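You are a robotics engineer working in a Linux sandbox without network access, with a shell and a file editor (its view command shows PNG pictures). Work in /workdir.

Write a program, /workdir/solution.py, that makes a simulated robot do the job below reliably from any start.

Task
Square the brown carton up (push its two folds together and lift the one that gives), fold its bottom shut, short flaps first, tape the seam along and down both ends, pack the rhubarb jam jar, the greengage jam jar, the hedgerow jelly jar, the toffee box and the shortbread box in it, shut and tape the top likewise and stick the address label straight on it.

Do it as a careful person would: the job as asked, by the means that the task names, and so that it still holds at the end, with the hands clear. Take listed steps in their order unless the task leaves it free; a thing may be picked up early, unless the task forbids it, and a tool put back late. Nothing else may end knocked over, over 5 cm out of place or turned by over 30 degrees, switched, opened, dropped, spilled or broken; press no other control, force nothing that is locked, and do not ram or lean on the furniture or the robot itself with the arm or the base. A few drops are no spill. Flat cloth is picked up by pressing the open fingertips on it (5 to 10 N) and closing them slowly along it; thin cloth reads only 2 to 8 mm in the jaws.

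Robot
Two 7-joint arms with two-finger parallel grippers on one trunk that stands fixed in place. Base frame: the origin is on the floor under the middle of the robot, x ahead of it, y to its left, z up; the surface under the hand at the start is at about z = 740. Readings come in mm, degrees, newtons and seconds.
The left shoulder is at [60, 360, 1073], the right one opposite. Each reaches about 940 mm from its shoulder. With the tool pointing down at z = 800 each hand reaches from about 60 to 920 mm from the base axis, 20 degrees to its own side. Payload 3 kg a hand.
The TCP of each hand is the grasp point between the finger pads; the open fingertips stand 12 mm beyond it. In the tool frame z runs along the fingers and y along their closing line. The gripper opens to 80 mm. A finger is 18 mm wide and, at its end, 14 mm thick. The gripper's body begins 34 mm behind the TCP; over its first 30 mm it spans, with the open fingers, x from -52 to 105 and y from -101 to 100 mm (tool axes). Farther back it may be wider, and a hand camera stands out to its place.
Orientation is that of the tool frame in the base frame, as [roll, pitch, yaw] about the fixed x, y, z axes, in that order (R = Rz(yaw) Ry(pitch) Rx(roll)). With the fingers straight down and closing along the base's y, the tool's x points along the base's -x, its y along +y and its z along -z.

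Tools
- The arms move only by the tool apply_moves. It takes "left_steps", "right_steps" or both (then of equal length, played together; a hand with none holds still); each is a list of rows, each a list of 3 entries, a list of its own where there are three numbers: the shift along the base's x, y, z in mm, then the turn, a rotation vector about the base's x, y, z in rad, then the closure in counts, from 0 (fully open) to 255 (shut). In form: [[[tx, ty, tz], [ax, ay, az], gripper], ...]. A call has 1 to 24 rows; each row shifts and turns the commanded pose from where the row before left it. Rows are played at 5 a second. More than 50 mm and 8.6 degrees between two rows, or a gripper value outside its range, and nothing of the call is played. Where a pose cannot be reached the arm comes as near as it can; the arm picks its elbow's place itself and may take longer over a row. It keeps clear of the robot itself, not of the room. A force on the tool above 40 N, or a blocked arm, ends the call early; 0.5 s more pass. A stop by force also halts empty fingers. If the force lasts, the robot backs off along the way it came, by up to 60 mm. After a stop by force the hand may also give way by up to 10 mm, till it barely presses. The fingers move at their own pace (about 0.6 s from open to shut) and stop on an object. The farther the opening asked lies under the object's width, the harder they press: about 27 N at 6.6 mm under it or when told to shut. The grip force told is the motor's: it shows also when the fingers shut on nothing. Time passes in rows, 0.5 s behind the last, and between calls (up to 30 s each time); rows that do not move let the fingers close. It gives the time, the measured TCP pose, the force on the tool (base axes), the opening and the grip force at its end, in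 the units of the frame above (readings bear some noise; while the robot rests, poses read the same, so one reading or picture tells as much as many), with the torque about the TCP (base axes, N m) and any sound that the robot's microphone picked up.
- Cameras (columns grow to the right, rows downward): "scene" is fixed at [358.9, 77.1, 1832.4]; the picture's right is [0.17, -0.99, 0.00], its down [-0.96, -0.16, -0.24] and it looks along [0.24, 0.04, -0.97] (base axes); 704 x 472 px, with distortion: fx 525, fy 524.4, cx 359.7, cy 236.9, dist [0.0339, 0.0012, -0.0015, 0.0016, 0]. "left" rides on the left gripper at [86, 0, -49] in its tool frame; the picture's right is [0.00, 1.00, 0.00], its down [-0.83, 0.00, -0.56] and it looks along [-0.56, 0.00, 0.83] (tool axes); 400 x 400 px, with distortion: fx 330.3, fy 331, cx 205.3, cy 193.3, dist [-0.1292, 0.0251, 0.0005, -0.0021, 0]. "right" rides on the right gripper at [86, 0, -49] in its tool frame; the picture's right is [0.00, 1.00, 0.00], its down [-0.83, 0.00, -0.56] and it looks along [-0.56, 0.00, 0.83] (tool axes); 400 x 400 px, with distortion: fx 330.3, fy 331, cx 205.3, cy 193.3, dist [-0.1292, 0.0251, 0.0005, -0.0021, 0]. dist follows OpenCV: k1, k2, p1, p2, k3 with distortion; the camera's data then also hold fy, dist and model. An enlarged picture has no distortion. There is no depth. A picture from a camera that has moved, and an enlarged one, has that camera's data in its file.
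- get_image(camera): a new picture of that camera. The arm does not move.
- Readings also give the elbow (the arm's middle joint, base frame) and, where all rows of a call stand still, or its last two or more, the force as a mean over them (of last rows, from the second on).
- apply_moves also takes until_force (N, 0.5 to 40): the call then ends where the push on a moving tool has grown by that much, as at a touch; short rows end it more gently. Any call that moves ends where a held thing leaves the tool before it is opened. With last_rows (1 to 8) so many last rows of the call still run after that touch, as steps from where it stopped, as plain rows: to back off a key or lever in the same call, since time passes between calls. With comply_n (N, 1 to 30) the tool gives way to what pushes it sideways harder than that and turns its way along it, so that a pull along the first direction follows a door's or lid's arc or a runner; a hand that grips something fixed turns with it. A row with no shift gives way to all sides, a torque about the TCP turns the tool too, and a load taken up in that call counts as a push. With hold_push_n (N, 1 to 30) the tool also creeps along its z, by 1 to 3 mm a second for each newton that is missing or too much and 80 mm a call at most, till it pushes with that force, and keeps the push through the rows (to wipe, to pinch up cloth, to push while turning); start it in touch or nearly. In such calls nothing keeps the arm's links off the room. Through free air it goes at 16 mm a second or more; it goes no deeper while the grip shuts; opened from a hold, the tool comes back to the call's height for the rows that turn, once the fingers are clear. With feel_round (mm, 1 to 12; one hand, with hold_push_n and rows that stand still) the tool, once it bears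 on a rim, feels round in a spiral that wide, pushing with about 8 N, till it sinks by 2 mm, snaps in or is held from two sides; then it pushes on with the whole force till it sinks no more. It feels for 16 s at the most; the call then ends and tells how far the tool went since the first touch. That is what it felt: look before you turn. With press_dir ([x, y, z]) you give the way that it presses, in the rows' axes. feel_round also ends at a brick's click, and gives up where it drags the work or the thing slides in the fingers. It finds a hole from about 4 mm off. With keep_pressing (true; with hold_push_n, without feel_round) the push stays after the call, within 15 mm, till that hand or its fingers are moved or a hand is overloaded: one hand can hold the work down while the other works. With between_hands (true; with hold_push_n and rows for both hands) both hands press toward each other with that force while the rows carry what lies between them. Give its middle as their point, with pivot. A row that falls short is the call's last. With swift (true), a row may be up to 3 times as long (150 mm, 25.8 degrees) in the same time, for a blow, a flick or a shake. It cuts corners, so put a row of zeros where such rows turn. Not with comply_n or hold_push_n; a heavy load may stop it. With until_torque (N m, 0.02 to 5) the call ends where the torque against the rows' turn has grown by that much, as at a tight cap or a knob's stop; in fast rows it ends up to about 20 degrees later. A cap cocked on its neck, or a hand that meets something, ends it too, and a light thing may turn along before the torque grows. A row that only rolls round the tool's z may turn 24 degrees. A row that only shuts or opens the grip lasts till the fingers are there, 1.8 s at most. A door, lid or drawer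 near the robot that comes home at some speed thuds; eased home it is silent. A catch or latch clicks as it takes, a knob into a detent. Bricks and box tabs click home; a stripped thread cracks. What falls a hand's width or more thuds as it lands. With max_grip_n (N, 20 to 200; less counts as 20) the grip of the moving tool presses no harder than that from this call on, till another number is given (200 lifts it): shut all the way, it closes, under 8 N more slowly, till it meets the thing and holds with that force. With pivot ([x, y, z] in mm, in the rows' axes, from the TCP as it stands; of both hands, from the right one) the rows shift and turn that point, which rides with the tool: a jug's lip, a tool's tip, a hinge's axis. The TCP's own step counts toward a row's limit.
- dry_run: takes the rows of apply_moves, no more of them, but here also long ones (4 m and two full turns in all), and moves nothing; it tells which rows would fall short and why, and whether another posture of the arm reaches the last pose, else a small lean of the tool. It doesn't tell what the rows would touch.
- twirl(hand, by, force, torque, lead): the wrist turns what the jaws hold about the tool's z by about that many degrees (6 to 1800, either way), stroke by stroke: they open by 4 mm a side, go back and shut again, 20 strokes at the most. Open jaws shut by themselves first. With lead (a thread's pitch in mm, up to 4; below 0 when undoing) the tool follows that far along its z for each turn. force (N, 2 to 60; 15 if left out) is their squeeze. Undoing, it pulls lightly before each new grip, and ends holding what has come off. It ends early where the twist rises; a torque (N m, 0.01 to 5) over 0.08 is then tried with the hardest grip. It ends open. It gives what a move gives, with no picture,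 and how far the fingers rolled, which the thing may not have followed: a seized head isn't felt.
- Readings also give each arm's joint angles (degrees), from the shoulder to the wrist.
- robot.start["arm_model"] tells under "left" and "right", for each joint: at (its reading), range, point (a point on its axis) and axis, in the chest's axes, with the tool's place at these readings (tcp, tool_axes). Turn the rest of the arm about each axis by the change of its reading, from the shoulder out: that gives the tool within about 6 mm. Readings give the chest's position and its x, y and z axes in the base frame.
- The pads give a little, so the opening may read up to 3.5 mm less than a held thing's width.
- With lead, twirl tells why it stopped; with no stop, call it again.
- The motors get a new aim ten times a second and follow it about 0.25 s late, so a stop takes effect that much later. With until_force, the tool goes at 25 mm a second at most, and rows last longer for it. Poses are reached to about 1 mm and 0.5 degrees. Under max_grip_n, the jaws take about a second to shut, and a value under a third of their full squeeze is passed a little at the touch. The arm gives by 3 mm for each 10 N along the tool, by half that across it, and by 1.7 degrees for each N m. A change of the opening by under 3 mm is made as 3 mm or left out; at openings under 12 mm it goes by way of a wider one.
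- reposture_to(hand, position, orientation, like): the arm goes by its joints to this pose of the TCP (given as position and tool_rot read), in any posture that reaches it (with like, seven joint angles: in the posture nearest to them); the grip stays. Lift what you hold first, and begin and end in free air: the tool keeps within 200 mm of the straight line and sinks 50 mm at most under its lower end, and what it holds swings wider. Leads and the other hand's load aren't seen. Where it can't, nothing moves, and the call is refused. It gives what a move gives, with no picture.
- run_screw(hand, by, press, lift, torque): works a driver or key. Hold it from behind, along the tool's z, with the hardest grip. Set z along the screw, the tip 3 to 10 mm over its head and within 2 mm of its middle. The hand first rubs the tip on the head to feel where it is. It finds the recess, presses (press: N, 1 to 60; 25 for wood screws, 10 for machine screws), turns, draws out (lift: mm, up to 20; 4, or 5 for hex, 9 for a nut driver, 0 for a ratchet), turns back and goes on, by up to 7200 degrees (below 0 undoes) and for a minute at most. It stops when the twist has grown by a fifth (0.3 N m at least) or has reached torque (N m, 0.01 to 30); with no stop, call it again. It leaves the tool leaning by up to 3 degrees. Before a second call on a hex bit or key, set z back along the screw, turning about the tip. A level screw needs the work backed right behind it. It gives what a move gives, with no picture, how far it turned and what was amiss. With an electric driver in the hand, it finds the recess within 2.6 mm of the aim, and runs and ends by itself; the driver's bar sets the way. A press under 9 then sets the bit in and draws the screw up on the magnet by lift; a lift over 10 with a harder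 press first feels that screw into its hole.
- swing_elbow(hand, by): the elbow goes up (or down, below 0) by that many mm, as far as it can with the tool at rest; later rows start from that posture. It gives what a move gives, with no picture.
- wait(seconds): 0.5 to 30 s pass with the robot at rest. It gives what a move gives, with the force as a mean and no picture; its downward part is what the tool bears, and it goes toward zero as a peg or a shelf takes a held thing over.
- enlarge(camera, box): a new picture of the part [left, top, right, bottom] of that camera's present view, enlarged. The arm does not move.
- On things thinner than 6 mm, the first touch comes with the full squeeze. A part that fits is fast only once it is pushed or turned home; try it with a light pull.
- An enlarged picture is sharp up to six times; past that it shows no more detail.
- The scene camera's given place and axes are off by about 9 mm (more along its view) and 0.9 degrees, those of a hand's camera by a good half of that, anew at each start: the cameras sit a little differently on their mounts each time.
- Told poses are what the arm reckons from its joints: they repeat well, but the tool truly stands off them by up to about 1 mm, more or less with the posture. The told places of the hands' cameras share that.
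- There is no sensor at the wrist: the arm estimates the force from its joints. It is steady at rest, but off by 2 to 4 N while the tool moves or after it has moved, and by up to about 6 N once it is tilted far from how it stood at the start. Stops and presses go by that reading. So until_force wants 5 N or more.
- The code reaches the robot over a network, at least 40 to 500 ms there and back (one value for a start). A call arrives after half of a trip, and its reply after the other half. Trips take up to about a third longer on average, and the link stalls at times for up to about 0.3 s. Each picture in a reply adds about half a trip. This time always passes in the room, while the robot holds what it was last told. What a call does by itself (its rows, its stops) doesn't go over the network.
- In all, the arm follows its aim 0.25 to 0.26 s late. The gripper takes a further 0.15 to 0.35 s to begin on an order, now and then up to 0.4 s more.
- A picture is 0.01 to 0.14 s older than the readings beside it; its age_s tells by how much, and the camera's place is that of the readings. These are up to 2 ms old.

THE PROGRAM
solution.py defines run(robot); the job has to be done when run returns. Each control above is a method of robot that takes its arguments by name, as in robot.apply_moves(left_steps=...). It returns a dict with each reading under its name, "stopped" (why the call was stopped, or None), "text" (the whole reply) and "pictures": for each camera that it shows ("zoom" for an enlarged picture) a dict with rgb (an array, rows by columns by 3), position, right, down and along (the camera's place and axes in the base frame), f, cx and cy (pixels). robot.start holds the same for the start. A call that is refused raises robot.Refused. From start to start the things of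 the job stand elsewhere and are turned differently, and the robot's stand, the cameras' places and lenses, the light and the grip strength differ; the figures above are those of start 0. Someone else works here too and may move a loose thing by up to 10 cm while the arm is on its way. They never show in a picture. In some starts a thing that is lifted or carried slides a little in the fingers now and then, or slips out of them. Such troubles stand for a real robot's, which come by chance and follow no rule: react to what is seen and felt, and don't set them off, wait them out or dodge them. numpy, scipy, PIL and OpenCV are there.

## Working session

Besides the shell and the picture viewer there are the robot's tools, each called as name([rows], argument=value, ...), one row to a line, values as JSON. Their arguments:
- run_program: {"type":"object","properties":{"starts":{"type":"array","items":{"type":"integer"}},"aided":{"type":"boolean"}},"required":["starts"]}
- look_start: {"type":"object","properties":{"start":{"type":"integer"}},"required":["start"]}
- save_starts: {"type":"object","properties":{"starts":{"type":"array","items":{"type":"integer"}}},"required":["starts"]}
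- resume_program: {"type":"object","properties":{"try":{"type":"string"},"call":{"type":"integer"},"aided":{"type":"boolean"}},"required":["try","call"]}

Start 0 reads:
clock: 0.0
left_position: [474.7, 384.2, 1071.9]
left_tool_rot: [-180.0, 0.0, 180.0]
left_ft_force: [0.0, 0.0, 0.0]
left_moment: [0.0, 0.0, 0.0]
left_grip_width: 80.1
left_grasp_force: 0.1
left_joint angles: [-4.6, -23.0, 1.2, 142.5, 0.5, 60.5, -3.8]
left_elbow: [13.0, 355.0, 1395.9]
right_position: [649.3, -40.4, 1020.4]
right_tool_rot: [180.0, 0.0, 180.0]
right_ft_force: [0.0, 0.0, 0.0]
right_moment: [0.0, 0.0, 0.0]
right_grip_width: 80.1
right_grasp_force: 0.0
right_joint angles: [24.0, 23.9, 5.3, 93.3, -2.4, 62.9, 29.9]
right_elbow: [243.0, -269.9, 1329.0]
chest position: [-0.0, 0.1, 1073.0]
chest axes: [[1.0, 0.0, 0.0], [0.0, 1.0, 0.0], [0.0, 0.0, 1.0]]
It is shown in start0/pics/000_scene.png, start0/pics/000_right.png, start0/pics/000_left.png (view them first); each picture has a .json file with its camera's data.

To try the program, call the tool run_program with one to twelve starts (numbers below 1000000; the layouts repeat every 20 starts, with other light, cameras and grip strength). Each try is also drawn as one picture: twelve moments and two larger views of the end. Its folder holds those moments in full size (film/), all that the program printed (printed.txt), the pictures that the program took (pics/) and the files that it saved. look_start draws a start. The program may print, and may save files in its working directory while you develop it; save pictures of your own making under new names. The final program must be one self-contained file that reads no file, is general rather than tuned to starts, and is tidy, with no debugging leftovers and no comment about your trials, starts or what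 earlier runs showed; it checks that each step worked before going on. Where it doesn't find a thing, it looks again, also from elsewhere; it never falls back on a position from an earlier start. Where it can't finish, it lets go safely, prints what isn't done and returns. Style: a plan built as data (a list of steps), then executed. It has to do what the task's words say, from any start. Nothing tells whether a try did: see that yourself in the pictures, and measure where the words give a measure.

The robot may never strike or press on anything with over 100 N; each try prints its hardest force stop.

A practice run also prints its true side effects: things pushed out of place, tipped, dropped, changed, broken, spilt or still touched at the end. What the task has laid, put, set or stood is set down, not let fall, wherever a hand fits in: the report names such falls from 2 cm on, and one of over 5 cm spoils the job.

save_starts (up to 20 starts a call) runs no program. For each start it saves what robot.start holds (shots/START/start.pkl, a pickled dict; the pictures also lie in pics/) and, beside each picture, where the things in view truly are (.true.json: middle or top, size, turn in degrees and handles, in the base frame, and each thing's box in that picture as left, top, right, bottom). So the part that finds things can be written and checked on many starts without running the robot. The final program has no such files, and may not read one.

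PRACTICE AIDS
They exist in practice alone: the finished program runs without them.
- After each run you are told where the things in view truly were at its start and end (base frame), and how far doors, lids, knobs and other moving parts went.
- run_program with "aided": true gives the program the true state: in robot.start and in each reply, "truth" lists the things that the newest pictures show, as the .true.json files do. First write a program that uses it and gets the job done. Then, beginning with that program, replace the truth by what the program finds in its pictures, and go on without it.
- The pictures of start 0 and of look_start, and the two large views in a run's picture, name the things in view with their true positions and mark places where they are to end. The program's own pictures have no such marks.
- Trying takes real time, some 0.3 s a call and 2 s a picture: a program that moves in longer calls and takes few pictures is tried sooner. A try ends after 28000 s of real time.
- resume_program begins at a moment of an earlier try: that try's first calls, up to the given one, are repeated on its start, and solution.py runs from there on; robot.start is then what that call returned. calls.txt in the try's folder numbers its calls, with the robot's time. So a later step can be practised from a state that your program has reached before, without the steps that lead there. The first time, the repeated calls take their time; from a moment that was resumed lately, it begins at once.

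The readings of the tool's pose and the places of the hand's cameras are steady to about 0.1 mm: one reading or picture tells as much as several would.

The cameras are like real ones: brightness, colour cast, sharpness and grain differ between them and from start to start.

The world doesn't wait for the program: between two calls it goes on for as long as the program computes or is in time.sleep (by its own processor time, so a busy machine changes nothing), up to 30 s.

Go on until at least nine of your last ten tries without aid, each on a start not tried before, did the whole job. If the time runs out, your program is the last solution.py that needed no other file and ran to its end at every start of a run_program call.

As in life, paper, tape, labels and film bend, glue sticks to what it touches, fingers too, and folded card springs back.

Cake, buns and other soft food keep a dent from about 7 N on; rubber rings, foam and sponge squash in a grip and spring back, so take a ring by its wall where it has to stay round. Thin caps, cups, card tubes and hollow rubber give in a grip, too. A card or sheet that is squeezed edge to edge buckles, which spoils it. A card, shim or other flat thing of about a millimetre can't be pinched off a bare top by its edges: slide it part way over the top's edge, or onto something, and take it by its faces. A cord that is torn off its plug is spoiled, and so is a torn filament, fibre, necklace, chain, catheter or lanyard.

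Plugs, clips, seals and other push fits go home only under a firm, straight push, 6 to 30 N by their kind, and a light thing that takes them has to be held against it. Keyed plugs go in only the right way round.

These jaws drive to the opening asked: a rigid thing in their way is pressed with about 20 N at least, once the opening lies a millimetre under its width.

```bash
cd /workdir; ls -laR . | head -50; cat start0/pics/*.json; nproc; free -g; python3 -V; pip list 2>/dev/null
```

```text
.:
total 16
drwxr-xr-x  4 agent agent 4096 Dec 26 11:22 .
drwxr-xr-x 22 root  root  4096 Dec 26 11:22 ..
drwxr-xr-x  2 agent agent 4096 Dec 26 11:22 pics
drwxr-xr-x  3 agent agent 4096 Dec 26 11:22 start0

./pics:
total 8
drwxr-xr-x 2 agent agent 4096 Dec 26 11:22 .
drwxr-xr-x 4 agent agent 4096 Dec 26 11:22 ..

./start0:
total 12
drwxr-xr-x 3 agent agent 4096 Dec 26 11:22 .
drwxr-xr-x 4 agent agent 4096 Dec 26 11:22 ..
drwxr-xr-x 2 agent agent 4096 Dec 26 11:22 pics

./start0/pics:
total 920
drwxr-xr-x 2 agent agent   4096 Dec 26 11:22 .
drwxr-xr-x 3 agent agent   4096 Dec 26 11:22 ..
-rw-r--r-- 1 agent agent    273 Jan  1  1970 000_left.json
-rw-r--r-- 1 agent agent 233988 Jan  1  1970 000_left.png
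-rw-r--r-- 1 agent agent    272 Jan  1  1970 000_right.json
-rw-r--r-- 1 agent agent 226911 Jan  1  1970 000_right.png
-rw-r--r-- 1 agent agent    273 Jan  1  1970 000_scene.json
-rw-r--r-- 1 agent agent 452574 Jan  1  1970 000_scene.png
{"position": [389.0, 385.4, 1120.6], "right": [-0.0001, 1.0, 0.0015], "down": [0.8273, -0.0007, 0.5617], "along": [0.5617, 0.0013, -0.8273], "f": 330.3, "cx": 205.3, "cy": 193.3, "fy": 331.0, "dist": [-0.1292, 0.0251, 0.0005, -0.0021, 0], "model": "radial", "age_s": 0.022}{"position": [563.7, -39.7, 1070.2], "right": [-0.0004, 1.0, 0.002], "down": [0.8279, -0.0008, 0.5609], "along": [0.5609, 0.0019, -0.8279], "f": 330.3, "cx": 205.3, "cy": 193.3, "fy": 331.0, "dist": [-0.1292, 0.0251, 0.0005, -0.0021, 0], "model": "radial", "age_s": 0.044}{"position": [358.9, 77.1, 1832.4], "right": [0.1663, -0.9861, 0.0], "down": [-0.9566, -0.1613, -0.2428], "along": [0.2394, 0.0404, -0.9701], "f": 525.0, "cx": 359.7, "cy": 236.9, "fy": 524.4, "dist": [0.0339, 0.0012, -0.0015, 0.0016, 0], "model": "radial", "age_s": 0.064}2
               total        used        free      shared  buff/cache   available
Mem:               3           0           3           0           0           3
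Swap:              0           0           0
Python 3.13.15
```

View /workdir/start0/pics/000_scene.png

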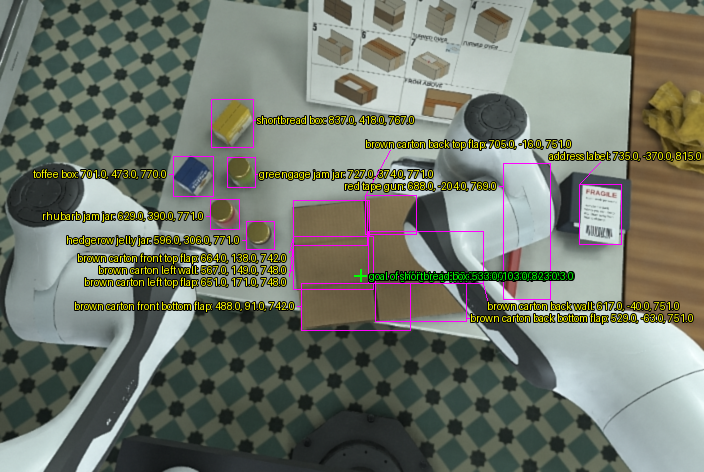

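View /workdir/start0/pics/000_right.png

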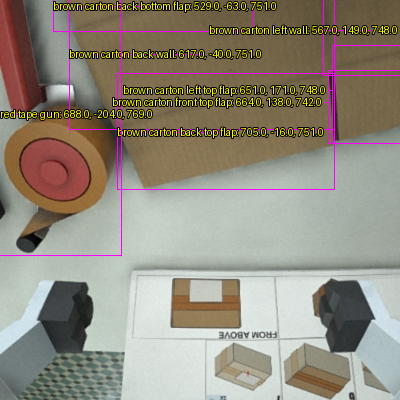

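View /workdir/start0/pics/000_left.png

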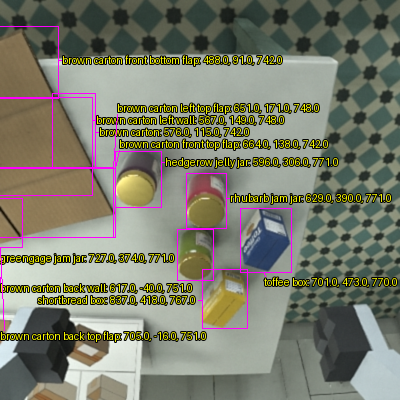

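save_starts(starts=[0,1,2,3,4,5,6,7,8,9,10,11,12,13,14,15,16,17,18,19])

```text
shots/0: start.pkl, pics/000_scene.true.json, pics/000_right.true.json, pics/000_left.true.json
shots/1: start.pkl, pics/000_scene.true.json, pics/000_right.true.json, pics/000_left.true.json
shots/2: start.pkl, pics/000_scene.true.json, pics/000_right.true.json, pics/000_left.true.json
shots/3: start.pkl, pics/000_scene.true.json, pics/000_right.true.json, pics/000_left.true.json
shots/4: start.pkl, pics/000_scene.true.json, pics/000_right.true.json, pics/000_left.true.json
shots/5: start.pkl, pics/000_scene.true.json, pics/000_right.true.json, pics/000_left.true.json
shots/6: start.pkl, pics/000_scene.true.json, pics/000_right.true.json, pics/000_left.true.json
shots/7: start.pkl, pics/000_scene.true.json, pics/000_right.true.json, pics/000_left.true.json
shots/8: start.pkl, pics/000_scene.true.json, pics/000_right.true.json, pics/000_left.true.json
shots/9: start.pkl, pics/000_scene.true.json, pics/000_right.true.json, pics/000_left.true.json
shots/10: start.pkl, pics/000_scene.true.json, pics/000_right.true.json, pics/000_left.true.json
shots/11: start.pkl, pics/000_scene.true.json, pics/000_right.true.json, pics/000_left.true.json
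shots/12: start.pkl, pics/000_scene.true.json, pics/000_right.true.json, pics/000_left.true.json
shots/13: start.pkl, pics/000_scene.true.json, pics/000_right.true.json, pics/000_left.true.json
shots/14: start.pkl, pics/000_scene.true.json, pics/000_right.true.json, pics/000_left.true.json
shots/15: start.pkl, pics/000_scene.true.json, pics/000_right.true.json, pics/000_left.true.json
shots/16: start.pkl, pics/000_scene.true.json, pics/000_right.true.json, pics/000_left.true.json
shots/17: start.pkl, pics/000_scene.true.json, pics/000_right.true.json, pics/000_left.true.json
shots/18: start.pkl, pics/000_scene.true.json, pics/000_right.true.json, pics/000_left.true.json
shots/19: start.pkl, pics/000_scene.true.json, pics/000_right.true.json, pics/000_left.true.json
```

look_start(start=1)

```text
clock: 0.0
left_position: [458.1, 337.9, 1100.7]
left_tool_rot: [180.0, 0.0, 180.0]
left_ft_force: [0.0, 0.0, 0.0]
left_moment: [0.0, 0.0, 0.0]
left_grip_width: 79.9
left_grasp_force: 0.0
left_joint angles: [2.1, -27.6, 1.0, 142.0, 0.5, 65.6, 2.8]
left_elbow: [-13.1, 360.9, 1390.9]
right_position: [604.8, -41.9, 1085.9]
right_tool_rot: [-180.0, 0.1, 180.0]
right_ft_force: [0.0, 0.0, 0.0]
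right_moment: [0.0, 0.0, 0.0]
right_grip_width: 79.9
right_grasp_force: 0.0
right_joint angles: [25.3, 13.9, 5.5, 98.1, -1.4, 67.9, 31.2]
right_elbow: [197.2, -286.0, 1360.0]
chest position: [0.0, -0.1, 1073.0]
chest axes: [[1.0, 0.0, 0.0], [0.0, 1.0, 0.0], [0.0, 0.0, 1.0]]
pictures: runs/002_start1/pics/000_scene.png, runs/002_start1/pics/000_right.png, runs/002_start1/pics/000_left.png
```

```bash
cd /workdir; ls -R shots/0; cat shots/0/pics/000_scene.true.json; python3 -c "
import pickle
s=pickle.load(open('shots/0/start.pkl','rb'))
for k,v in s.items():
    if k=='pictures':
        for c,p in v.items(): print(c,{kk:(vv.shape if kk=='rgb' else vv) for kk,vv in p.items()})
    else: print(k,':',v)
"; python3 -c "import numpy,scipy,cv2,PIL;print(numpy.__version__,scipy.__version__,cv2.__version__,PIL.__version__)"; python3 -c "import matplotlib"
```

```text
shots/0:
pics
start.pkl

shots/0/pics:
000_left.json
000_left.png
000_left.true.json
000_right.json
000_right.png
000_right.true.json
000_scene.json
000_scene.png
000_scene.true.json
{"time_s": 0.0, "things": [{"name": "brown carton", "centre": [576.0, 115.0, 742.0], "size": [230.0, 101.0, 4.0], "yaw": -75.0, "tilt": 0, "foot_top_z": [740.0, 743.0]}, {"name": "rhubarb jam jar", "centre": [629.0, 390.0, 771.0], "size": [50.0, 50.0, 62.0], "yaw": -165.0, "tilt": 0, "foot_top_z": [740.0, 802.0], "box": [210, 199, 239, 229]}, {"name": "brown carton inside", "top": [533.0, 103.0, 823.0], "size": [218.0, 148.0], "yaw": -75.0}, {"name": "greengage jam jar", "centre": [727.0, 374.0, 771.0], "size": [50.0, 50.0, 62.0], "yaw": -154.0, "tilt": 0, "foot_top_z": [740.0, 802.0], "box": [227, 157, 255, 187]}, {"name": "hedgerow jelly jar", "centre": [596.0, 306.0, 771.0], "size": [50.0, 50.0, 62.0], "yaw": 161.0, "tilt": 0, "foot_top_z":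 [740.0, 802.0], "box": [246, 221, 274, 249]}, {"name": "toffee box", "centre": [701.0, 473.0, 770.0], "size": [60.0, 40.0, 60.0], "yaw": -24.0, "tilt": 0, "foot_top_z": [740.0, 800.0], "box": [173, 156, 213, 196]}, {"name": "shortbread box", "centre": [837.0, 418.0, 767.0], "size": [80.0, 40.0, 55.0], "yaw": 154.0, "tilt": 0, "foot_top_z": [740.0, 795.0], "box": [211, 99, 253, 147]}, {"name": "address label", "centre": [735.0, -370.0, 815.0], "size": [76.0, 114.0, 0.0], "yaw": -90.0, "tilt": 0, "foot_top_z": [814.0, 816.0], "box": [579, 184, 621, 244]}, {"name": "brown carton back wall", "centre": [617.0, -40.0, 751.0], "moves": "turns", "axis": [-0.97, -0.26, 0.0], "pivot": [646.0, -151.0, 749.0], "now": 178.0, "shut_open": [90.0, 0.0], "box": [368, 231, 483, 283]}, {"name": "brown carton back top flap", "centre": [705.0, -16.0, 751.0], "handles": [[736.0, -8.0, 751.0]], "moves": "turns", "axis": [-0.26, 0.97, 0.0], "pivot": [666.0, -27.0, 751.0], "now": 0.0, "shut_open": [90.0, 0.0], "box": [365, 195, 416, 234]}, {"name": "brown carton back bottom flap", "centre": [529.0, -63.0, 751.0], "handles": [[507.0, -108.0, 751.0]], "moves": "turns", "axis": [0.26, -0.97, 0.0], "pivot": [568.0, -53.0, 751.0], "now": 0.0, "shut_open": [90.0, 0.0], "box": [375, 276, 466, 321]}, {"name": "red tape gun", "centre": [688.0, -204.0, 769.0], "size": [307.0, 125.0, 58.0], "yaw": -2.0, "tilt": 0, "foot_top_z": [740.0, 798.0], "handles": [[594.0, -217.0, 769.0]], "box": [503, 163, 550, 299]}, {"name": "brown carton front top flap", "centre": [664.0, 138.0, 742.0], "handles": [[695.0, 146.0, 742.0]], "moves": "turns", "axis": [0.26, -0.97, 0.0], "pivot": [625.0, 128.0, 742.0], "now": 0.0, "shut_open": [90.0, 0.0], "box": [293, 200, 369, 236]}, {"name": "brown carton left wall", "centre": [567.0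, 149.0, 748.0], "moves": "turns", "axis": [-0.97, -0.26, 0.0], "pivot": [587.0, 71.0, 749.0], "now": 2.0, "shut_open": [90.0, 0.0], "box": [293, 236, 373, 289]}, {"name": "brown carton left top flap", "centre": [651.0, 171.0, 748.0], "handles": [[683.0, 179.0, 748.0]], "moves": "turns", "axis": [-0.26, 0.97, -0.03], "pivot": [612.0, 161.0, 748.0], "now": 0.0, "shut_open": [90.0, 0.0], "box": [293, 200, 367, 245]}, {"name": "brown carton front bottom flap", "centre": [488.0, 91.0, 742.0], "handles": [[447.0, 119.0, 742.0]], "moves": "turns", "axis": [-0.26, 0.97, 0.0], "pivot": [527.0, 102.0, 742.0], "now": 0.0, "shut_open": [90.0, 0.0], "box": [301, 283, 410, 330]}]}stopped : None
text : clock: 0.0
left_position: [474.7, 384.2, 1071.9]
left_tool_rot: [-180.0, 0.0, 180.0]
left_ft_force: [0.0, 0.0, 0.0]
left_moment: [0.0, 0.0, 0.0]
left_grip_width: 80.1
left_grasp_force: 0.1
left_joint angles: [-4.6, -23.0, 1.2, 142.5, 0.5, 60.5, -3.8]
left_elbow: [13.0, 355.0, 1395.9]
right_position: [649.3, -40.4, 1020.4]
right_tool_rot: [180.0, 0.0, 180.0]
right_ft_force: [0.0, 0.0, 0.0]
right_moment: [0.0, 0.0, 0.0]
right_grip_width: 80.1
right_grasp_force: 0.0
right_joint angles: [24.0, 23.9, 5.3, 93.3, -2.4, 62.9, 29.9]
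right_elbow: [243.0, -269.9, 1329.0]
chest position: [-0.0, 0.1, 1073.0]
chest axes: [[1.0, 0.0, 0.0], [0.0, 1.0, 0.0], [0.0, 0.0, 1.0]]
clock : 0.0
left_position : [474.7, 384.2, 1071.9]
left_tool_rot : [-180.0, 0.0, 180.0]
left_ft_force : [0.0, 0.0, 0.0]
left_moment : [0.0, 0.0, 0.0]
left_grip_width : 80.1
left_grasp_force : 0.1
left_joint angles : [-4.6, -23.0, 1.2, 142.5, 0.5, 60.5, -3.8]
left_elbow : [13.0, 355.0, 1395.9]
right_position : [649.3, -40.4, 1020.4]
right_tool_rot : [180.0, 0.0, 180.0]
right_ft_force : [0.0, 0.0, 0.0]
right_moment : [0.0, 0.0, 0.0]
right_grip_width : 80.1
right_grasp_force : 0.0
right_joint angles : [24.0, 23.9, 5.3, 93.3, -2.4, 62.9, 29.9]
right_elbow : [243.0, -269.9, 1329.0]
chest position : [-0.0, 0.1, 1073.0]
chest axes : [[1.0, 0.0, 0.0], [0.0, 1.0, 0.0], [0.0, 0.0, 1.0]]
scene {'position': array([ 358.9,   77.1, 1832.4]), 'right': array([ 0.1663, -0.9861,  0.    ]), 'down': array([-0.9566, -0.1613, -0.2428]), 'along': array([ 0.2394,  0.0404, -0.9701]), 'f': 525.0, 'cx': 359.7, 'cy': 236.9, 'fy': 524.4, 'dist': array([ 0.0339,  0.0012, -0.0015,  0.0016,  0.    ]), 'model': 'radial', 'age_s': 0.064, 'rgb': (472, 704, 3)}
right {'position': array([ 563.7,  -39.7, 1070.2]), 'right': array([-4.e-04,  1.e+00,  2.e-03]), 'down': array([ 8.279e-01, -8.000e-04,  5.609e-01]), 'along': array([ 0.5609,  0.0019, -0.8279]), 'f': 330.3, 'cx': 205.3, 'cy': 193.3, 'fy': 331.0, 'dist': array([-0.1292,  0.0251,  0.0005, -0.0021,  0.    ]), 'model': 'radial', 'age_s': 0.044, 'rgb': (400, 400, 3)}
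left {'position': array([ 389. ,  385.4, 1120.6]), 'right': array([-1.0e-04,  1.0e+00,  1.5e-03]), 'down': array([ 8.273e-01, -7.000e-04,  5.617e-01]), 'along': array([ 0.5617,  0.0013, -0.8273]), 'f': 330.3, 'cx': 205.3, 'cy': 193.3, 'fy': 331.0, 'dist': array([-0.1292,  0.0251,  0.0005, -0.0021,  0.    ]), 'model': 'radial', 'age_s': 0.022, 'rgb': (400, 400, 3)}
arm_model : {'left': {'at': [-4.59, -22.99, 1.16, 142.49, 0.54, 60.49, -3.8], 'range': [[-164.0, 164.0], [-99.0, 99.0], [-164.0, 164.0], [6.0, 174.0], [-164.0, 164.0], [-33.0, 179.0], [-209.0, 119.0]], 'point': [[60.0, 360.0, 0.0], [60.0, 360.0, 0.0], [-63.0, 350.1, 290.9], [12.8, 354.5, 323.1], [386.9, 378.5, 205.8], [386.9, 378.5, 205.8], [474.7, 384.2, 98.9]], 'axis': [[0.0, 0.0, -1.0], [-0.08, 0.9968, 0.0], [0.3894, 0.0313, -0.9205], [-0.0614, 0.9981, 0.0079], [-0.8685, -0.0573, 0.4924], [-0.066, 0.9978, -0.0003], [-0.0002, 0.0003, 1.0]], 'slides': [False, False, False, False, False, False, False], 'tcp': [474.7, 384.2, -1.1], 'tool_axes': [[-1.0, 0.0003, -0.0002], [0.0003, 1.0, -0.0003], [0.0002, -0.0003, -1.0]]}, 'right': {'at': [23.98, 23.91, 5.28, 93.27, -2.37, 62.95, 29.9], 'range': [[-164.0, 164.0], [-99.0, 99.0], [-164.0, 164.0], [6.0, 174.0], [-164.0, 164.0], [-33.0, 179.0], [-209.0, 119.0]], 'point': [[60.0, -360.0, 0.0], [60.0, -360.0, 0.0], [177.0, -307.9, 288.9], [242.5, -270.5, 255.6], [573.2, -84.3, 154.3], [573.2, -84.3, 154.3], [649.4, -40.4, 47.3]], 'axis': [[0.0, 0.0, 1.0], [-0.4064, 0.9137, 0.0], [0.3703, 0.1647, 0.9142], [-0.4816, 0.8756, 0.0373], [0.7719, 0.444, -0.455], [-0.4983, 0.867, 0.0005], [-0.0004, 0.0004, -1.0]], 'slides': [False, False, False, False, False, False, False], 'tcp': [649.4, -40.4, -52.7], 'tool_axes': [[-1.0, 0.0002, 0.0004], [0.0002, 1.0, 0.0004], [-0.0004, 0.0004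, -1.0]]}}
2.3.5 1.16.1 4.12.0 12.3.0Traceback (most recent call last):
  File "<string>", line 1, in <module>
    import matplotlib
ModuleNotFoundError: No module named 'matplotlib'
```

View /workdir/runs/002_start1/pics/000_scene.png

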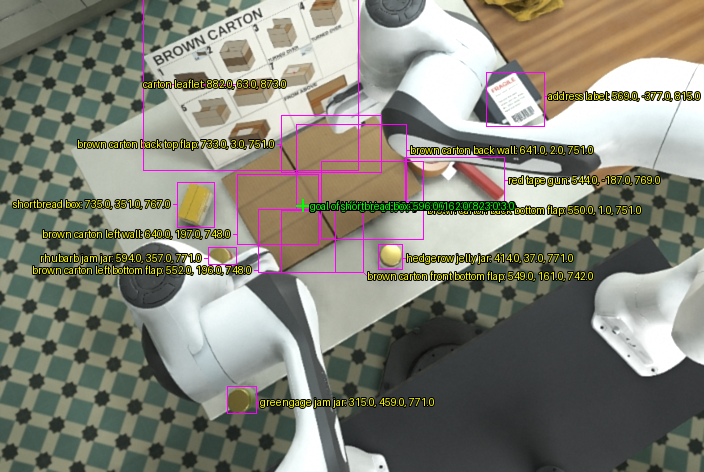

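```bash
cd /workdir; mkdir -p tools view; cat > tools/montage.py <<'E'
import pickle,cv2,numpy as np
for g in range(0,20,6):
    ims=[]
    for i in range(g,min(g+6,20)):
        s=pickle.load(open(f'shots/{i}/start.pkl','rb'))
        im=s['pictures']['scene']['rgb'][:,:,::-1].copy()
        cv2.putText(im,str(i),(10,40),0,1.2,(0,0,255),3)
        ims.append(im)
    while len(ims)<6: ims.append(ims[0]*0)
    cv2.imwrite(f'view/m{g}.png',np.vstack([np.hstack(ims[j:j+2]) for j in (0,2,4)]))
E
python3 tools/montage.py; python3 - <<'E'
import json
for i in range(20):
    th={}
    for c in ('scene','left','right'):
        for t in json.load(open(f'/workdir/shots/{i}/pics/000_{c}.true.json'))['things']:
            th[t['name']]=t
    print('---',i)
    for n,t in th.items():
        if 'flap' in n or 'wall' in n: continue
        print('  ',n,t.get('centre',t.get('top')),t['size'],t['yaw'],t.get('handles',''))
E
```

```text
--- 0
   brown carton [576.0, 115.0, 742.0] [230.0, 101.0, 4.0] -75.0 
   rhubarb jam jar [629.0, 390.0, 771.0] [50.0, 50.0, 62.0] -165.0 
   brown carton inside [533.0, 103.0, 823.0] [218.0, 148.0] -75.0 
   greengage jam jar [727.0, 374.0, 771.0] [50.0, 50.0, 62.0] -154.0 
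   hedgerow jelly jar [596.0, 306.0, 771.0] [50.0, 50.0, 62.0] 161.0 
   toffee box [701.0, 473.0, 770.0] [60.0, 40.0, 60.0] -24.0 
   shortbread box [837.0, 418.0, 767.0] [80.0, 40.0, 55.0] 154.0 
   address label [735.0, -370.0, 815.0] [76.0, 114.0, 0.0] -90.0 
   red tape gun [688.0, -204.0, 769.0] [307.0, 125.0, 58.0] -2.0 [[594.0, -217.0, 769.0]]
--- 1
   brown carton [640.0, 162.0, 742.0] [230.0, 101.0, 4.0] -90.0 
   rhubarb jam jar [594.0, 357.0, 771.0] [50.0, 50.0, 62.0] -98.0 
   brown carton inside [596.0, 162.0, 823.0] [218.0, 148.0] -90.0 
   greengage jam jar [315.0, 459.0, 771.0] [50.0, 50.0, 62.0] 161.0 
   hedgerow jelly jar [414.0, 37.0, 771.0] [50.0, 50.0, 62.0] 115.0 
   toffee box [432.0, 256.0, 770.0] [60.0, 40.0, 60.0] 162.0 
   shortbread box [735.0, 351.0, 767.0] [80.0, 40.0, 55.0] 132.0 
   address label [569.0, -377.0, 815.0] [76.0, 114.0, 0.0] -90.0 
   red tape gun [544.0, -187.0, 769.0] [307.0, 125.0, 58.0] 17.0 [[460.0, -231.0, 769.0]]
   carton leaflet [882.0, 63.0, 873.0] [420.0, 193.0, 265.0] -93.0 
--- 2
   brown carton [595.0, -5.0, 742.0] [230.0, 101.0, 4.0] -90.0 
   rhubarb jam jar [456.0, 200.0, 771.0] [50.0, 50.0, 62.0] -66.0 
   brown carton inside [550.0, -5.0, 823.0] [218.0, 148.0] -90.0 
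   greengage jam jar [794.0, 251.0, 771.0] [50.0, 50.0, 62.0] 114.0 
   hedgerow jelly jar [548.0, 253.0, 771.0] [50.0, 50.0, 62.0] -152.0 
   toffee box [800.0, 90.0, 770.0] [60.0, 40.0, 60.0] 20.0 
   shortbread box [628.0, 288.0, 767.0] [80.0, 40.0, 55.0] 106.0 
   red tape gun [619.0, -373.0, 769.0] [307.0, 125.0, 58.0] 5.0 [[527.0, -398.0, 769.0]]
--- 3
   brown carton [604.0, 57.0, 742.0] [230.0, 101.0, 4.0] -76.0 
   rhubarb jam jar [482.0, 299.0, 771.0] [50.0, 50.0, 62.0] -50.0 
   brown carton inside [560.0, 46.0, 823.0] [218.0, 148.0] -76.0 
   greengage jam jar [597.0, 236.0, 771.0] [50.0, 50.0, 62.0] 162.0 
   hedgerow jelly jar [454.0, 211.0, 771.0] [50.0, 50.0, 62.0] 11.0 
   toffee box [644.0, 324.0, 770.0] [60.0, 40.0, 60.0] 15.0 
   shortbread box [739.0, 379.0, 767.0] [80.0, 40.0, 55.0] -131.0 
   address label [685.0, -470.0, 815.0] [76.0, 114.0, 0.0] -90.0 
   red tape gun [615.0, -311.0, 769.0] [307.0, 125.0, 58.0] -1.0 [[521.0, -327.0, 769.0]]
--- 4
   brown carton [516.0, 91.0, 742.0] [230.0, 101.0, 4.0] -96.0 
   rhubarb jam jar [542.0, 274.0, 771.0] [50.0, 50.0, 62.0] -104.0 
   brown carton inside [472.0, 95.0, 823.0] [218.0, 148.0] -96.0 
   greengage jam jar [466.0, 291.0, 771.0] [50.0, 50.0, 62.0] -173.0 
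   hedgerow jelly jar [782.0, 313.0, 771.0] [50.0, 50.0, 62.0] -8.0 
   toffee box [758.0, 396.0, 770.0] [60.0, 40.0, 60.0] -68.0 
   shortbread box [668.0, 318.0, 767.0] [80.0, 40.0, 55.0] -9.0 
   address label [635.0, -420.0, 815.0] [76.0, 114.0, 0.0] -90.0 
   carton leaflet [881.0, -103.0, 873.0] [420.0, 193.0, 265.0] -81.0 
   red tape gun [572.0, -269.0, 769.0] [307.0, 125.0, 58.0] 3.0 [[479.0, -291.0, 769.0]]
--- 5
   brown carton [508.0, 84.0, 742.0] [230.0, 101.0, 4.0] -92.0 
   rhubarb jam jar [602.0, 257.0, 771.0] [50.0, 50.0, 62.0] -16.0 
   brown carton inside [464.0, 85.0, 823.0] [218.0, 148.0] -92.0 
   greengage jam jar [487.0, 269.0, 771.0] [50.0, 50.0, 62.0] -22.0 
   hedgerow jelly jar [709.0, 107.0, 771.0] [50.0, 50.0, 62.0] 73.0 
   toffee box [558.0, 355.0, 770.0] [60.0, 40.0, 60.0] 26.0 
   shortbread box [709.0, 211.0, 767.0] [80.0, 40.0, 55.0] 69.0 
   address label [536.0, -475.0, 815.0] [76.0, 114.0, 0.0] -92.0 
--- 6
   brown carton [545.0, 95.0, 742.0] [230.0, 101.0, 4.0] -90.0 
   rhubarb jam jar [406.0, 291.0, 771.0] [50.0, 50.0, 62.0] -134.0 
   brown carton inside [500.0, 95.0, 823.0] [218.0, 148.0] -90.0 
   greengage jam jar [404.0, 392.0, 771.0] [50.0, 50.0, 62.0] 61.0 
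   hedgerow jelly jar [760.0, 238.0, 771.0] [50.0, 50.0, 62.0] -156.0 
   toffee box [713.0, 130.0, 770.0] [60.0, 40.0, 60.0] -89.0 
   shortbread box [609.0, 351.0, 767.0] [80.0, 40.0, 55.0] -179.0 
   address label [635.0, -420.0, 815.0] [76.0, 114.0, 0.0] -90.0 
   red tape gun [569.0, -273.0, 769.0] [307.0, 125.0, 58.0] 5.0 [[477.0, -298.0, 769.0]]
--- 7
   brown carton [535.0, 92.0, 742.0] [230.0, 101.0, 4.0] -82.0 
   rhubarb jam jar [453.0, 334.0, 771.0] [50.0, 50.0, 62.0] 105.0 
   brown carton inside [491.0, 86.0, 823.0] [218.0, 148.0] -82.0 
   greengage jam jar [339.0, 386.0, 771.0] [50.0, 50.0, 62.0] -102.0 
   hedgerow jelly jar [539.0, 434.0, 771.0] [50.0, 50.0, 62.0] -125.0 
   toffee box [710.0, 333.0, 770.0] [60.0, 40.0, 60.0] -45.0 
   shortbread box [559.0, 284.0, 767.0] [80.0, 40.0, 55.0] -109.0 
   address label [581.0, -423.0, 815.0] [76.0, 114.0, 0.0] -91.0 
   carton leaflet [870.0, 25.0, 873.0] [420.0, 193.0, 265.0] -83.0 
   red tape gun [575.0, -251.0, 769.0] [307.0, 125.0, 58.0] 0.0 [[482.0, -269.0, 769.0]]
--- 8
   brown carton [481.0, 81.0, 742.0] [230.0, 101.0, 4.0] -71.0 
   rhubarb jam jar [578.0, 411.0, 771.0] [50.0, 50.0, 62.0] 45.0 
   brown carton inside [439.0, 66.0, 823.0] [218.0, 148.0] -71.0 
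   greengage jam jar [456.0, 341.0, 771.0] [50.0, 50.0, 62.0] -47.0 
   hedgerow jelly jar [707.0, -53.0, 771.0] [50.0, 50.0, 62.0] -180.0 
   toffee box [723.0, 356.0, 770.0] [60.0, 40.0, 60.0] 65.0 
   shortbread box [680.0, 214.0, 767.0] [80.0, 40.0, 55.0] 37.0 
   address label [554.0, -471.0, 815.0] [76.0, 114.0, 0.0] -90.0 
--- 9
   brown carton [412.0, 74.0, 742.0] [230.0, 101.0, 4.0] -88.0 
   rhubarb jam jar [531.0, 343.0, 771.0] [50.0, 50.0, 62.0] -114.0 
   brown carton inside [368.0, 72.0, 823.0] [218.0, 148.0] -88.0 
   greengage jam jar [411.0, 378.0, 771.0] [50.0, 50.0, 62.0] 88.0 
   hedgerow jelly jar [639.0, 234.0, 771.0] [50.0, 50.0, 62.0] -23.0 
   toffee box [395.0, 269.0, 770.0] [60.0, 40.0, 60.0] 79.0 
   shortbread box [663.0, 75.0, 767.0] [80.0, 40.0, 55.0] 177.0 
   address label [558.0, -474.0, 815.0] [76.0, 114.0, 0.0] -89.0 
   red tape gun [593.0, -257.0, 769.0] [307.0, 125.0, 58.0] -13.0 [[498.0, -253.0, 769.0]]
   carton leaflet [883.0, 21.0, 873.0] [420.0, 193.0, 265.0] -91.0 
--- 10
   brown carton [615.0, -17.0, 742.0] [230.0, 101.0, 4.0] -99.0 
   rhubarb jam jar [684.0, 194.0, 771.0] [50.0, 50.0, 62.0] 172.0 
   brown carton inside [571.0, -10.0, 823.0] [218.0, 148.0] -99.0 
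   greengage jam jar [541.0, 341.0, 771.0] [50.0, 50.0, 62.0] -164.0 
   hedgerow jelly jar [751.0, 338.0, 771.0] [50.0, 50.0, 62.0] -71.0 
   toffee box [778.0, 214.0, 770.0] [60.0, 40.0, 60.0] 135.0 
   shortbread box [505.0, 256.0, 767.0] [80.0, 40.0, 55.0] -9.0 
   address label [663.0, -525.0, 815.0] [76.0, 114.0, 0.0] -87.0 
   red tape gun [601.0, -367.0, 769.0] [307.0, 125.0, 58.0] 1.0 [[507.0, -385.0, 769.0]]
--- 11
   brown carton [595.0, 145.0, 742.0] [230.0, 101.0, 4.0] -90.0 
   rhubarb jam jar [455.0, 318.0, 771.0] [50.0, 50.0, 62.0] 175.0 
   brown carton inside [550.0, 145.0, 823.0] [218.0, 148.0] -90.0 
   greengage jam jar [577.0, 318.0, 771.0] [50.0, 50.0, 62.0] -65.0 
   hedgerow jelly jar [699.0, 328.0, 771.0] [50.0, 50.0, 62.0] -14.0 
   toffee box [527.0, 421.0, 770.0] [60.0, 40.0, 60.0] 126.0 
   shortbread box [680.0, 491.0, 767.0] [80.0, 40.0, 55.0] 79.0 
   address label [685.0, -370.0, 815.0] [76.0, 114.0, 0.0] -90.0 
   red tape gun [619.0, -223.0, 769.0] [307.0, 125.0, 58.0] 5.0 [[527.0, -248.0, 769.0]]
--- 12
   brown carton [488.0, 75.0, 742.0] [230.0, 101.0, 4.0] -81.0 
   rhubarb jam jar [685.0, 273.0, 771.0] [50.0, 50.0, 62.0] 56.0 
   brown carton inside [444.0, 69.0, 823.0] [218.0, 148.0] -81.0 
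   greengage jam jar [439.0, 388.0, 771.0] [50.0, 50.0, 62.0] 173.0 
   hedgerow jelly jar [584.0, 382.0, 771.0] [50.0, 50.0, 62.0] 67.0 
   toffee box [675.0, 177.0, 770.0] [60.0, 40.0, 60.0] -125.0 
   shortbread box [388.0, 311.0, 767.0] [80.0, 40.0, 55.0] -21.0 
   address label [591.0, -477.0, 815.0] [76.0, 114.0, 0.0] -90.0 
--- 13
   brown carton [391.0, 18.0, 742.0] [230.0, 101.0, 4.0] -90.0 
   rhubarb jam jar [357.0, 185.0, 771.0] [50.0, 50.0, 62.0] 106.0 
   brown carton inside [346.0, 18.0, 823.0] [218.0, 148.0] -90.0 
   greengage jam jar [382.0, 315.0, 771.0] [50.0, 50.0, 62.0] 20.0 
   hedgerow jelly jar [638.0, 300.0, 771.0] [50.0, 50.0, 62.0] 8.0 
   toffee box [664.0, 96.0, 770.0] [60.0, 40.0, 60.0] -16.0 
   shortbread box [456.0, 248.0, 767.0] [80.0, 40.0, 55.0] 98.0 
   address label [519.0, -527.0, 815.0] [76.0, 114.0, 0.0] -91.0 
   carton leaflet [835.0, 37.0, 873.0] [420.0, 193.0, 265.0] -87.0 
   red tape gun [537.0, -342.0, 769.0] [307.0, 125.0, 58.0] 1.0 [[444.0, -361.0, 769.0]]
--- 14
   brown carton [540.0, 58.0, 742.0] [230.0, 101.0, 4.0] -88.0 
   rhubarb jam jar [391.0, 402.0, 771.0] [50.0, 50.0, 62.0] -137.0 
   brown carton inside [495.0, 57.0, 823.0] [218.0, 148.0] -88.0 
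   greengage jam jar [586.0, 379.0, 771.0] [50.0, 50.0, 62.0] 150.0 
   hedgerow jelly jar [402.0, 252.0, 771.0] [50.0, 50.0, 62.0] -133.0 
   toffee box [476.0, 333.0, 770.0] [60.0, 40.0, 60.0] -171.0 
   shortbread box [593.0, 269.0, 767.0] [80.0, 40.0, 55.0] 155.0 
   red tape gun [503.0, -299.0, 769.0] [307.0, 125.0, 58.0] 8.0 [[413.0, -329.0, 769.0]]
--- 15
   brown carton [501.0, 198.0, 742.0] [230.0, 101.0, 4.0] -82.0 
   rhubarb jam jar [738.0, 249.0, 771.0] [50.0, 50.0, 62.0] -74.0 
   brown carton inside [457.0, 191.0, 823.0] [218.0, 148.0] -82.0 
   greengage jam jar [399.0, 434.0, 771.0] [50.0, 50.0, 62.0] -121.0 
   hedgerow jelly jar [603.0, 449.0, 771.0] [50.0, 50.0, 62.0] 93.0 
   toffee box [521.0, 397.0, 770.0] [60.0, 40.0, 60.0] -34.0 
   shortbread box [768.0, 426.0, 767.0] [80.0, 40.0, 55.0] -68.0 
   address label [635.0, -370.0, 815.0] [76.0, 114.0, 0.0] -90.0 
   carton leaflet [913.0, 50.0, 873.0] [420.0, 193.0, 265.0] -90.0 
--- 16
   brown carton [528.0, 175.0, 742.0] [230.0, 101.0, 4.0] -72.0 
   rhubarb jam jar [676.0, 401.0, 771.0] [50.0, 50.0, 62.0] 171.0 
   brown carton inside [486.0, 160.0, 823.0] [218.0, 148.0] -72.0 
   greengage jam jar [504.0, 500.0, 771.0] [50.0, 50.0, 62.0] 163.0 
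   hedgerow jelly jar [784.0, 128.0, 771.0] [50.0, 50.0, 62.0] 26.0 
   toffee box [542.0, 387.0, 770.0] [60.0, 40.0, 60.0] -152.0 
   shortbread box [637.0, 486.0, 767.0] [80.0, 40.0, 55.0] 8.0 
   address label [699.0, -378.0, 815.0] [76.0, 114.0, 0.0] -90.0 
   red tape gun [698.0, -216.0, 769.0] [307.0, 125.0, 58.0] -4.0 [[603.0, -227.0, 769.0]]
--- 17
   brown carton [595.0, 236.0, 742.0] [230.0, 101.0, 4.0] -109.0 
   rhubarb jam jar [479.0, 484.0, 771.0] [50.0, 50.0, 62.0] 157.0 
   brown carton inside [553.0, 251.0, 823.0] [218.0, 148.0] -109.0 
   greengage jam jar [429.0, 261.0, 771.0] [50.0, 50.0, 62.0] -37.0 
   hedgerow jelly jar [372.0, 496.0, 771.0] [50.0, 50.0, 62.0] 126.0 
   toffee box [684.0, 483.0, 770.0] [60.0, 40.0, 60.0] 179.0 
   shortbread box [603.0, 439.0, 767.0] [80.0, 40.0, 55.0] 78.0 
   address label [546.0, -329.0, 815.0] [76.0, 114.0, 0.0] -90.0 
   red tape gun [578.0, -157.0, 769.0] [307.0, 125.0, 58.0] 5.0 [[486.0, -182.0, 769.0]]
   carton leaflet [867.0, 10.0, 873.0] [420.0, 193.0, 265.0] -92.0 
--- 18
   brown carton [597.0, 102.0, 742.0] [230.0, 101.0, 4.0] -89.0 
   rhubarb jam jar [718.0, 316.0, 771.0] [50.0, 50.0, 62.0] -86.0 
   brown carton inside [553.0, 102.0, 823.0] [218.0, 148.0] -89.0 
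   greengage jam jar [453.0, 387.0, 771.0] [50.0, 50.0, 62.0] 148.0 
   hedgerow jelly jar [467.0, 267.0, 771.0] [50.0, 50.0, 62.0] -29.0 
   toffee box [640.0, 449.0, 770.0] [60.0, 40.0, 60.0] 153.0 
   shortbread box [615.0, 327.0, 767.0] [80.0, 40.0, 55.0] -106.0 
   address label [616.0, -424.0, 815.0] [76.0, 114.0, 0.0] -91.0 
   red tape gun [599.0, -269.0, 769.0] [307.0, 125.0, 58.0] 6.0 [[508.0, -297.0, 769.0]]
--- 19
   brown carton [389.0, 151.0, 742.0] [230.0, 101.0, 4.0] -79.0 
   rhubarb jam jar [396.0, 443.0, 771.0] [50.0, 50.0, 62.0] 96.0 
   brown carton inside [345.0, 142.0, 823.0] [218.0, 148.0] -79.0 
   greengage jam jar [509.0, 443.0, 771.0] [50.0, 50.0, 62.0] 95.0 
   hedgerow jelly jar [483.0, 334.0, 771.0] [50.0, 50.0, 62.0] 42.0 
   toffee box [589.0, 105.0, 770.0] [60.0, 40.0, 60.0] 25.0 
   shortbread box [612.0, 369.0, 767.0] [80.0, 40.0, 55.0] -88.0 
   address label [636.0, -374.0, 815.0] [76.0, 114.0, 0.0] -92.0 
   carton leaflet [827.0, 187.0, 873.0] [420.0, 193.0, 265.0] -92.0 
   red tape gun [512.0, -208.0, 769.0] [307.0, 125.0, 58.0] -7.0 [[417.0, -215.0, 769.0]]
```

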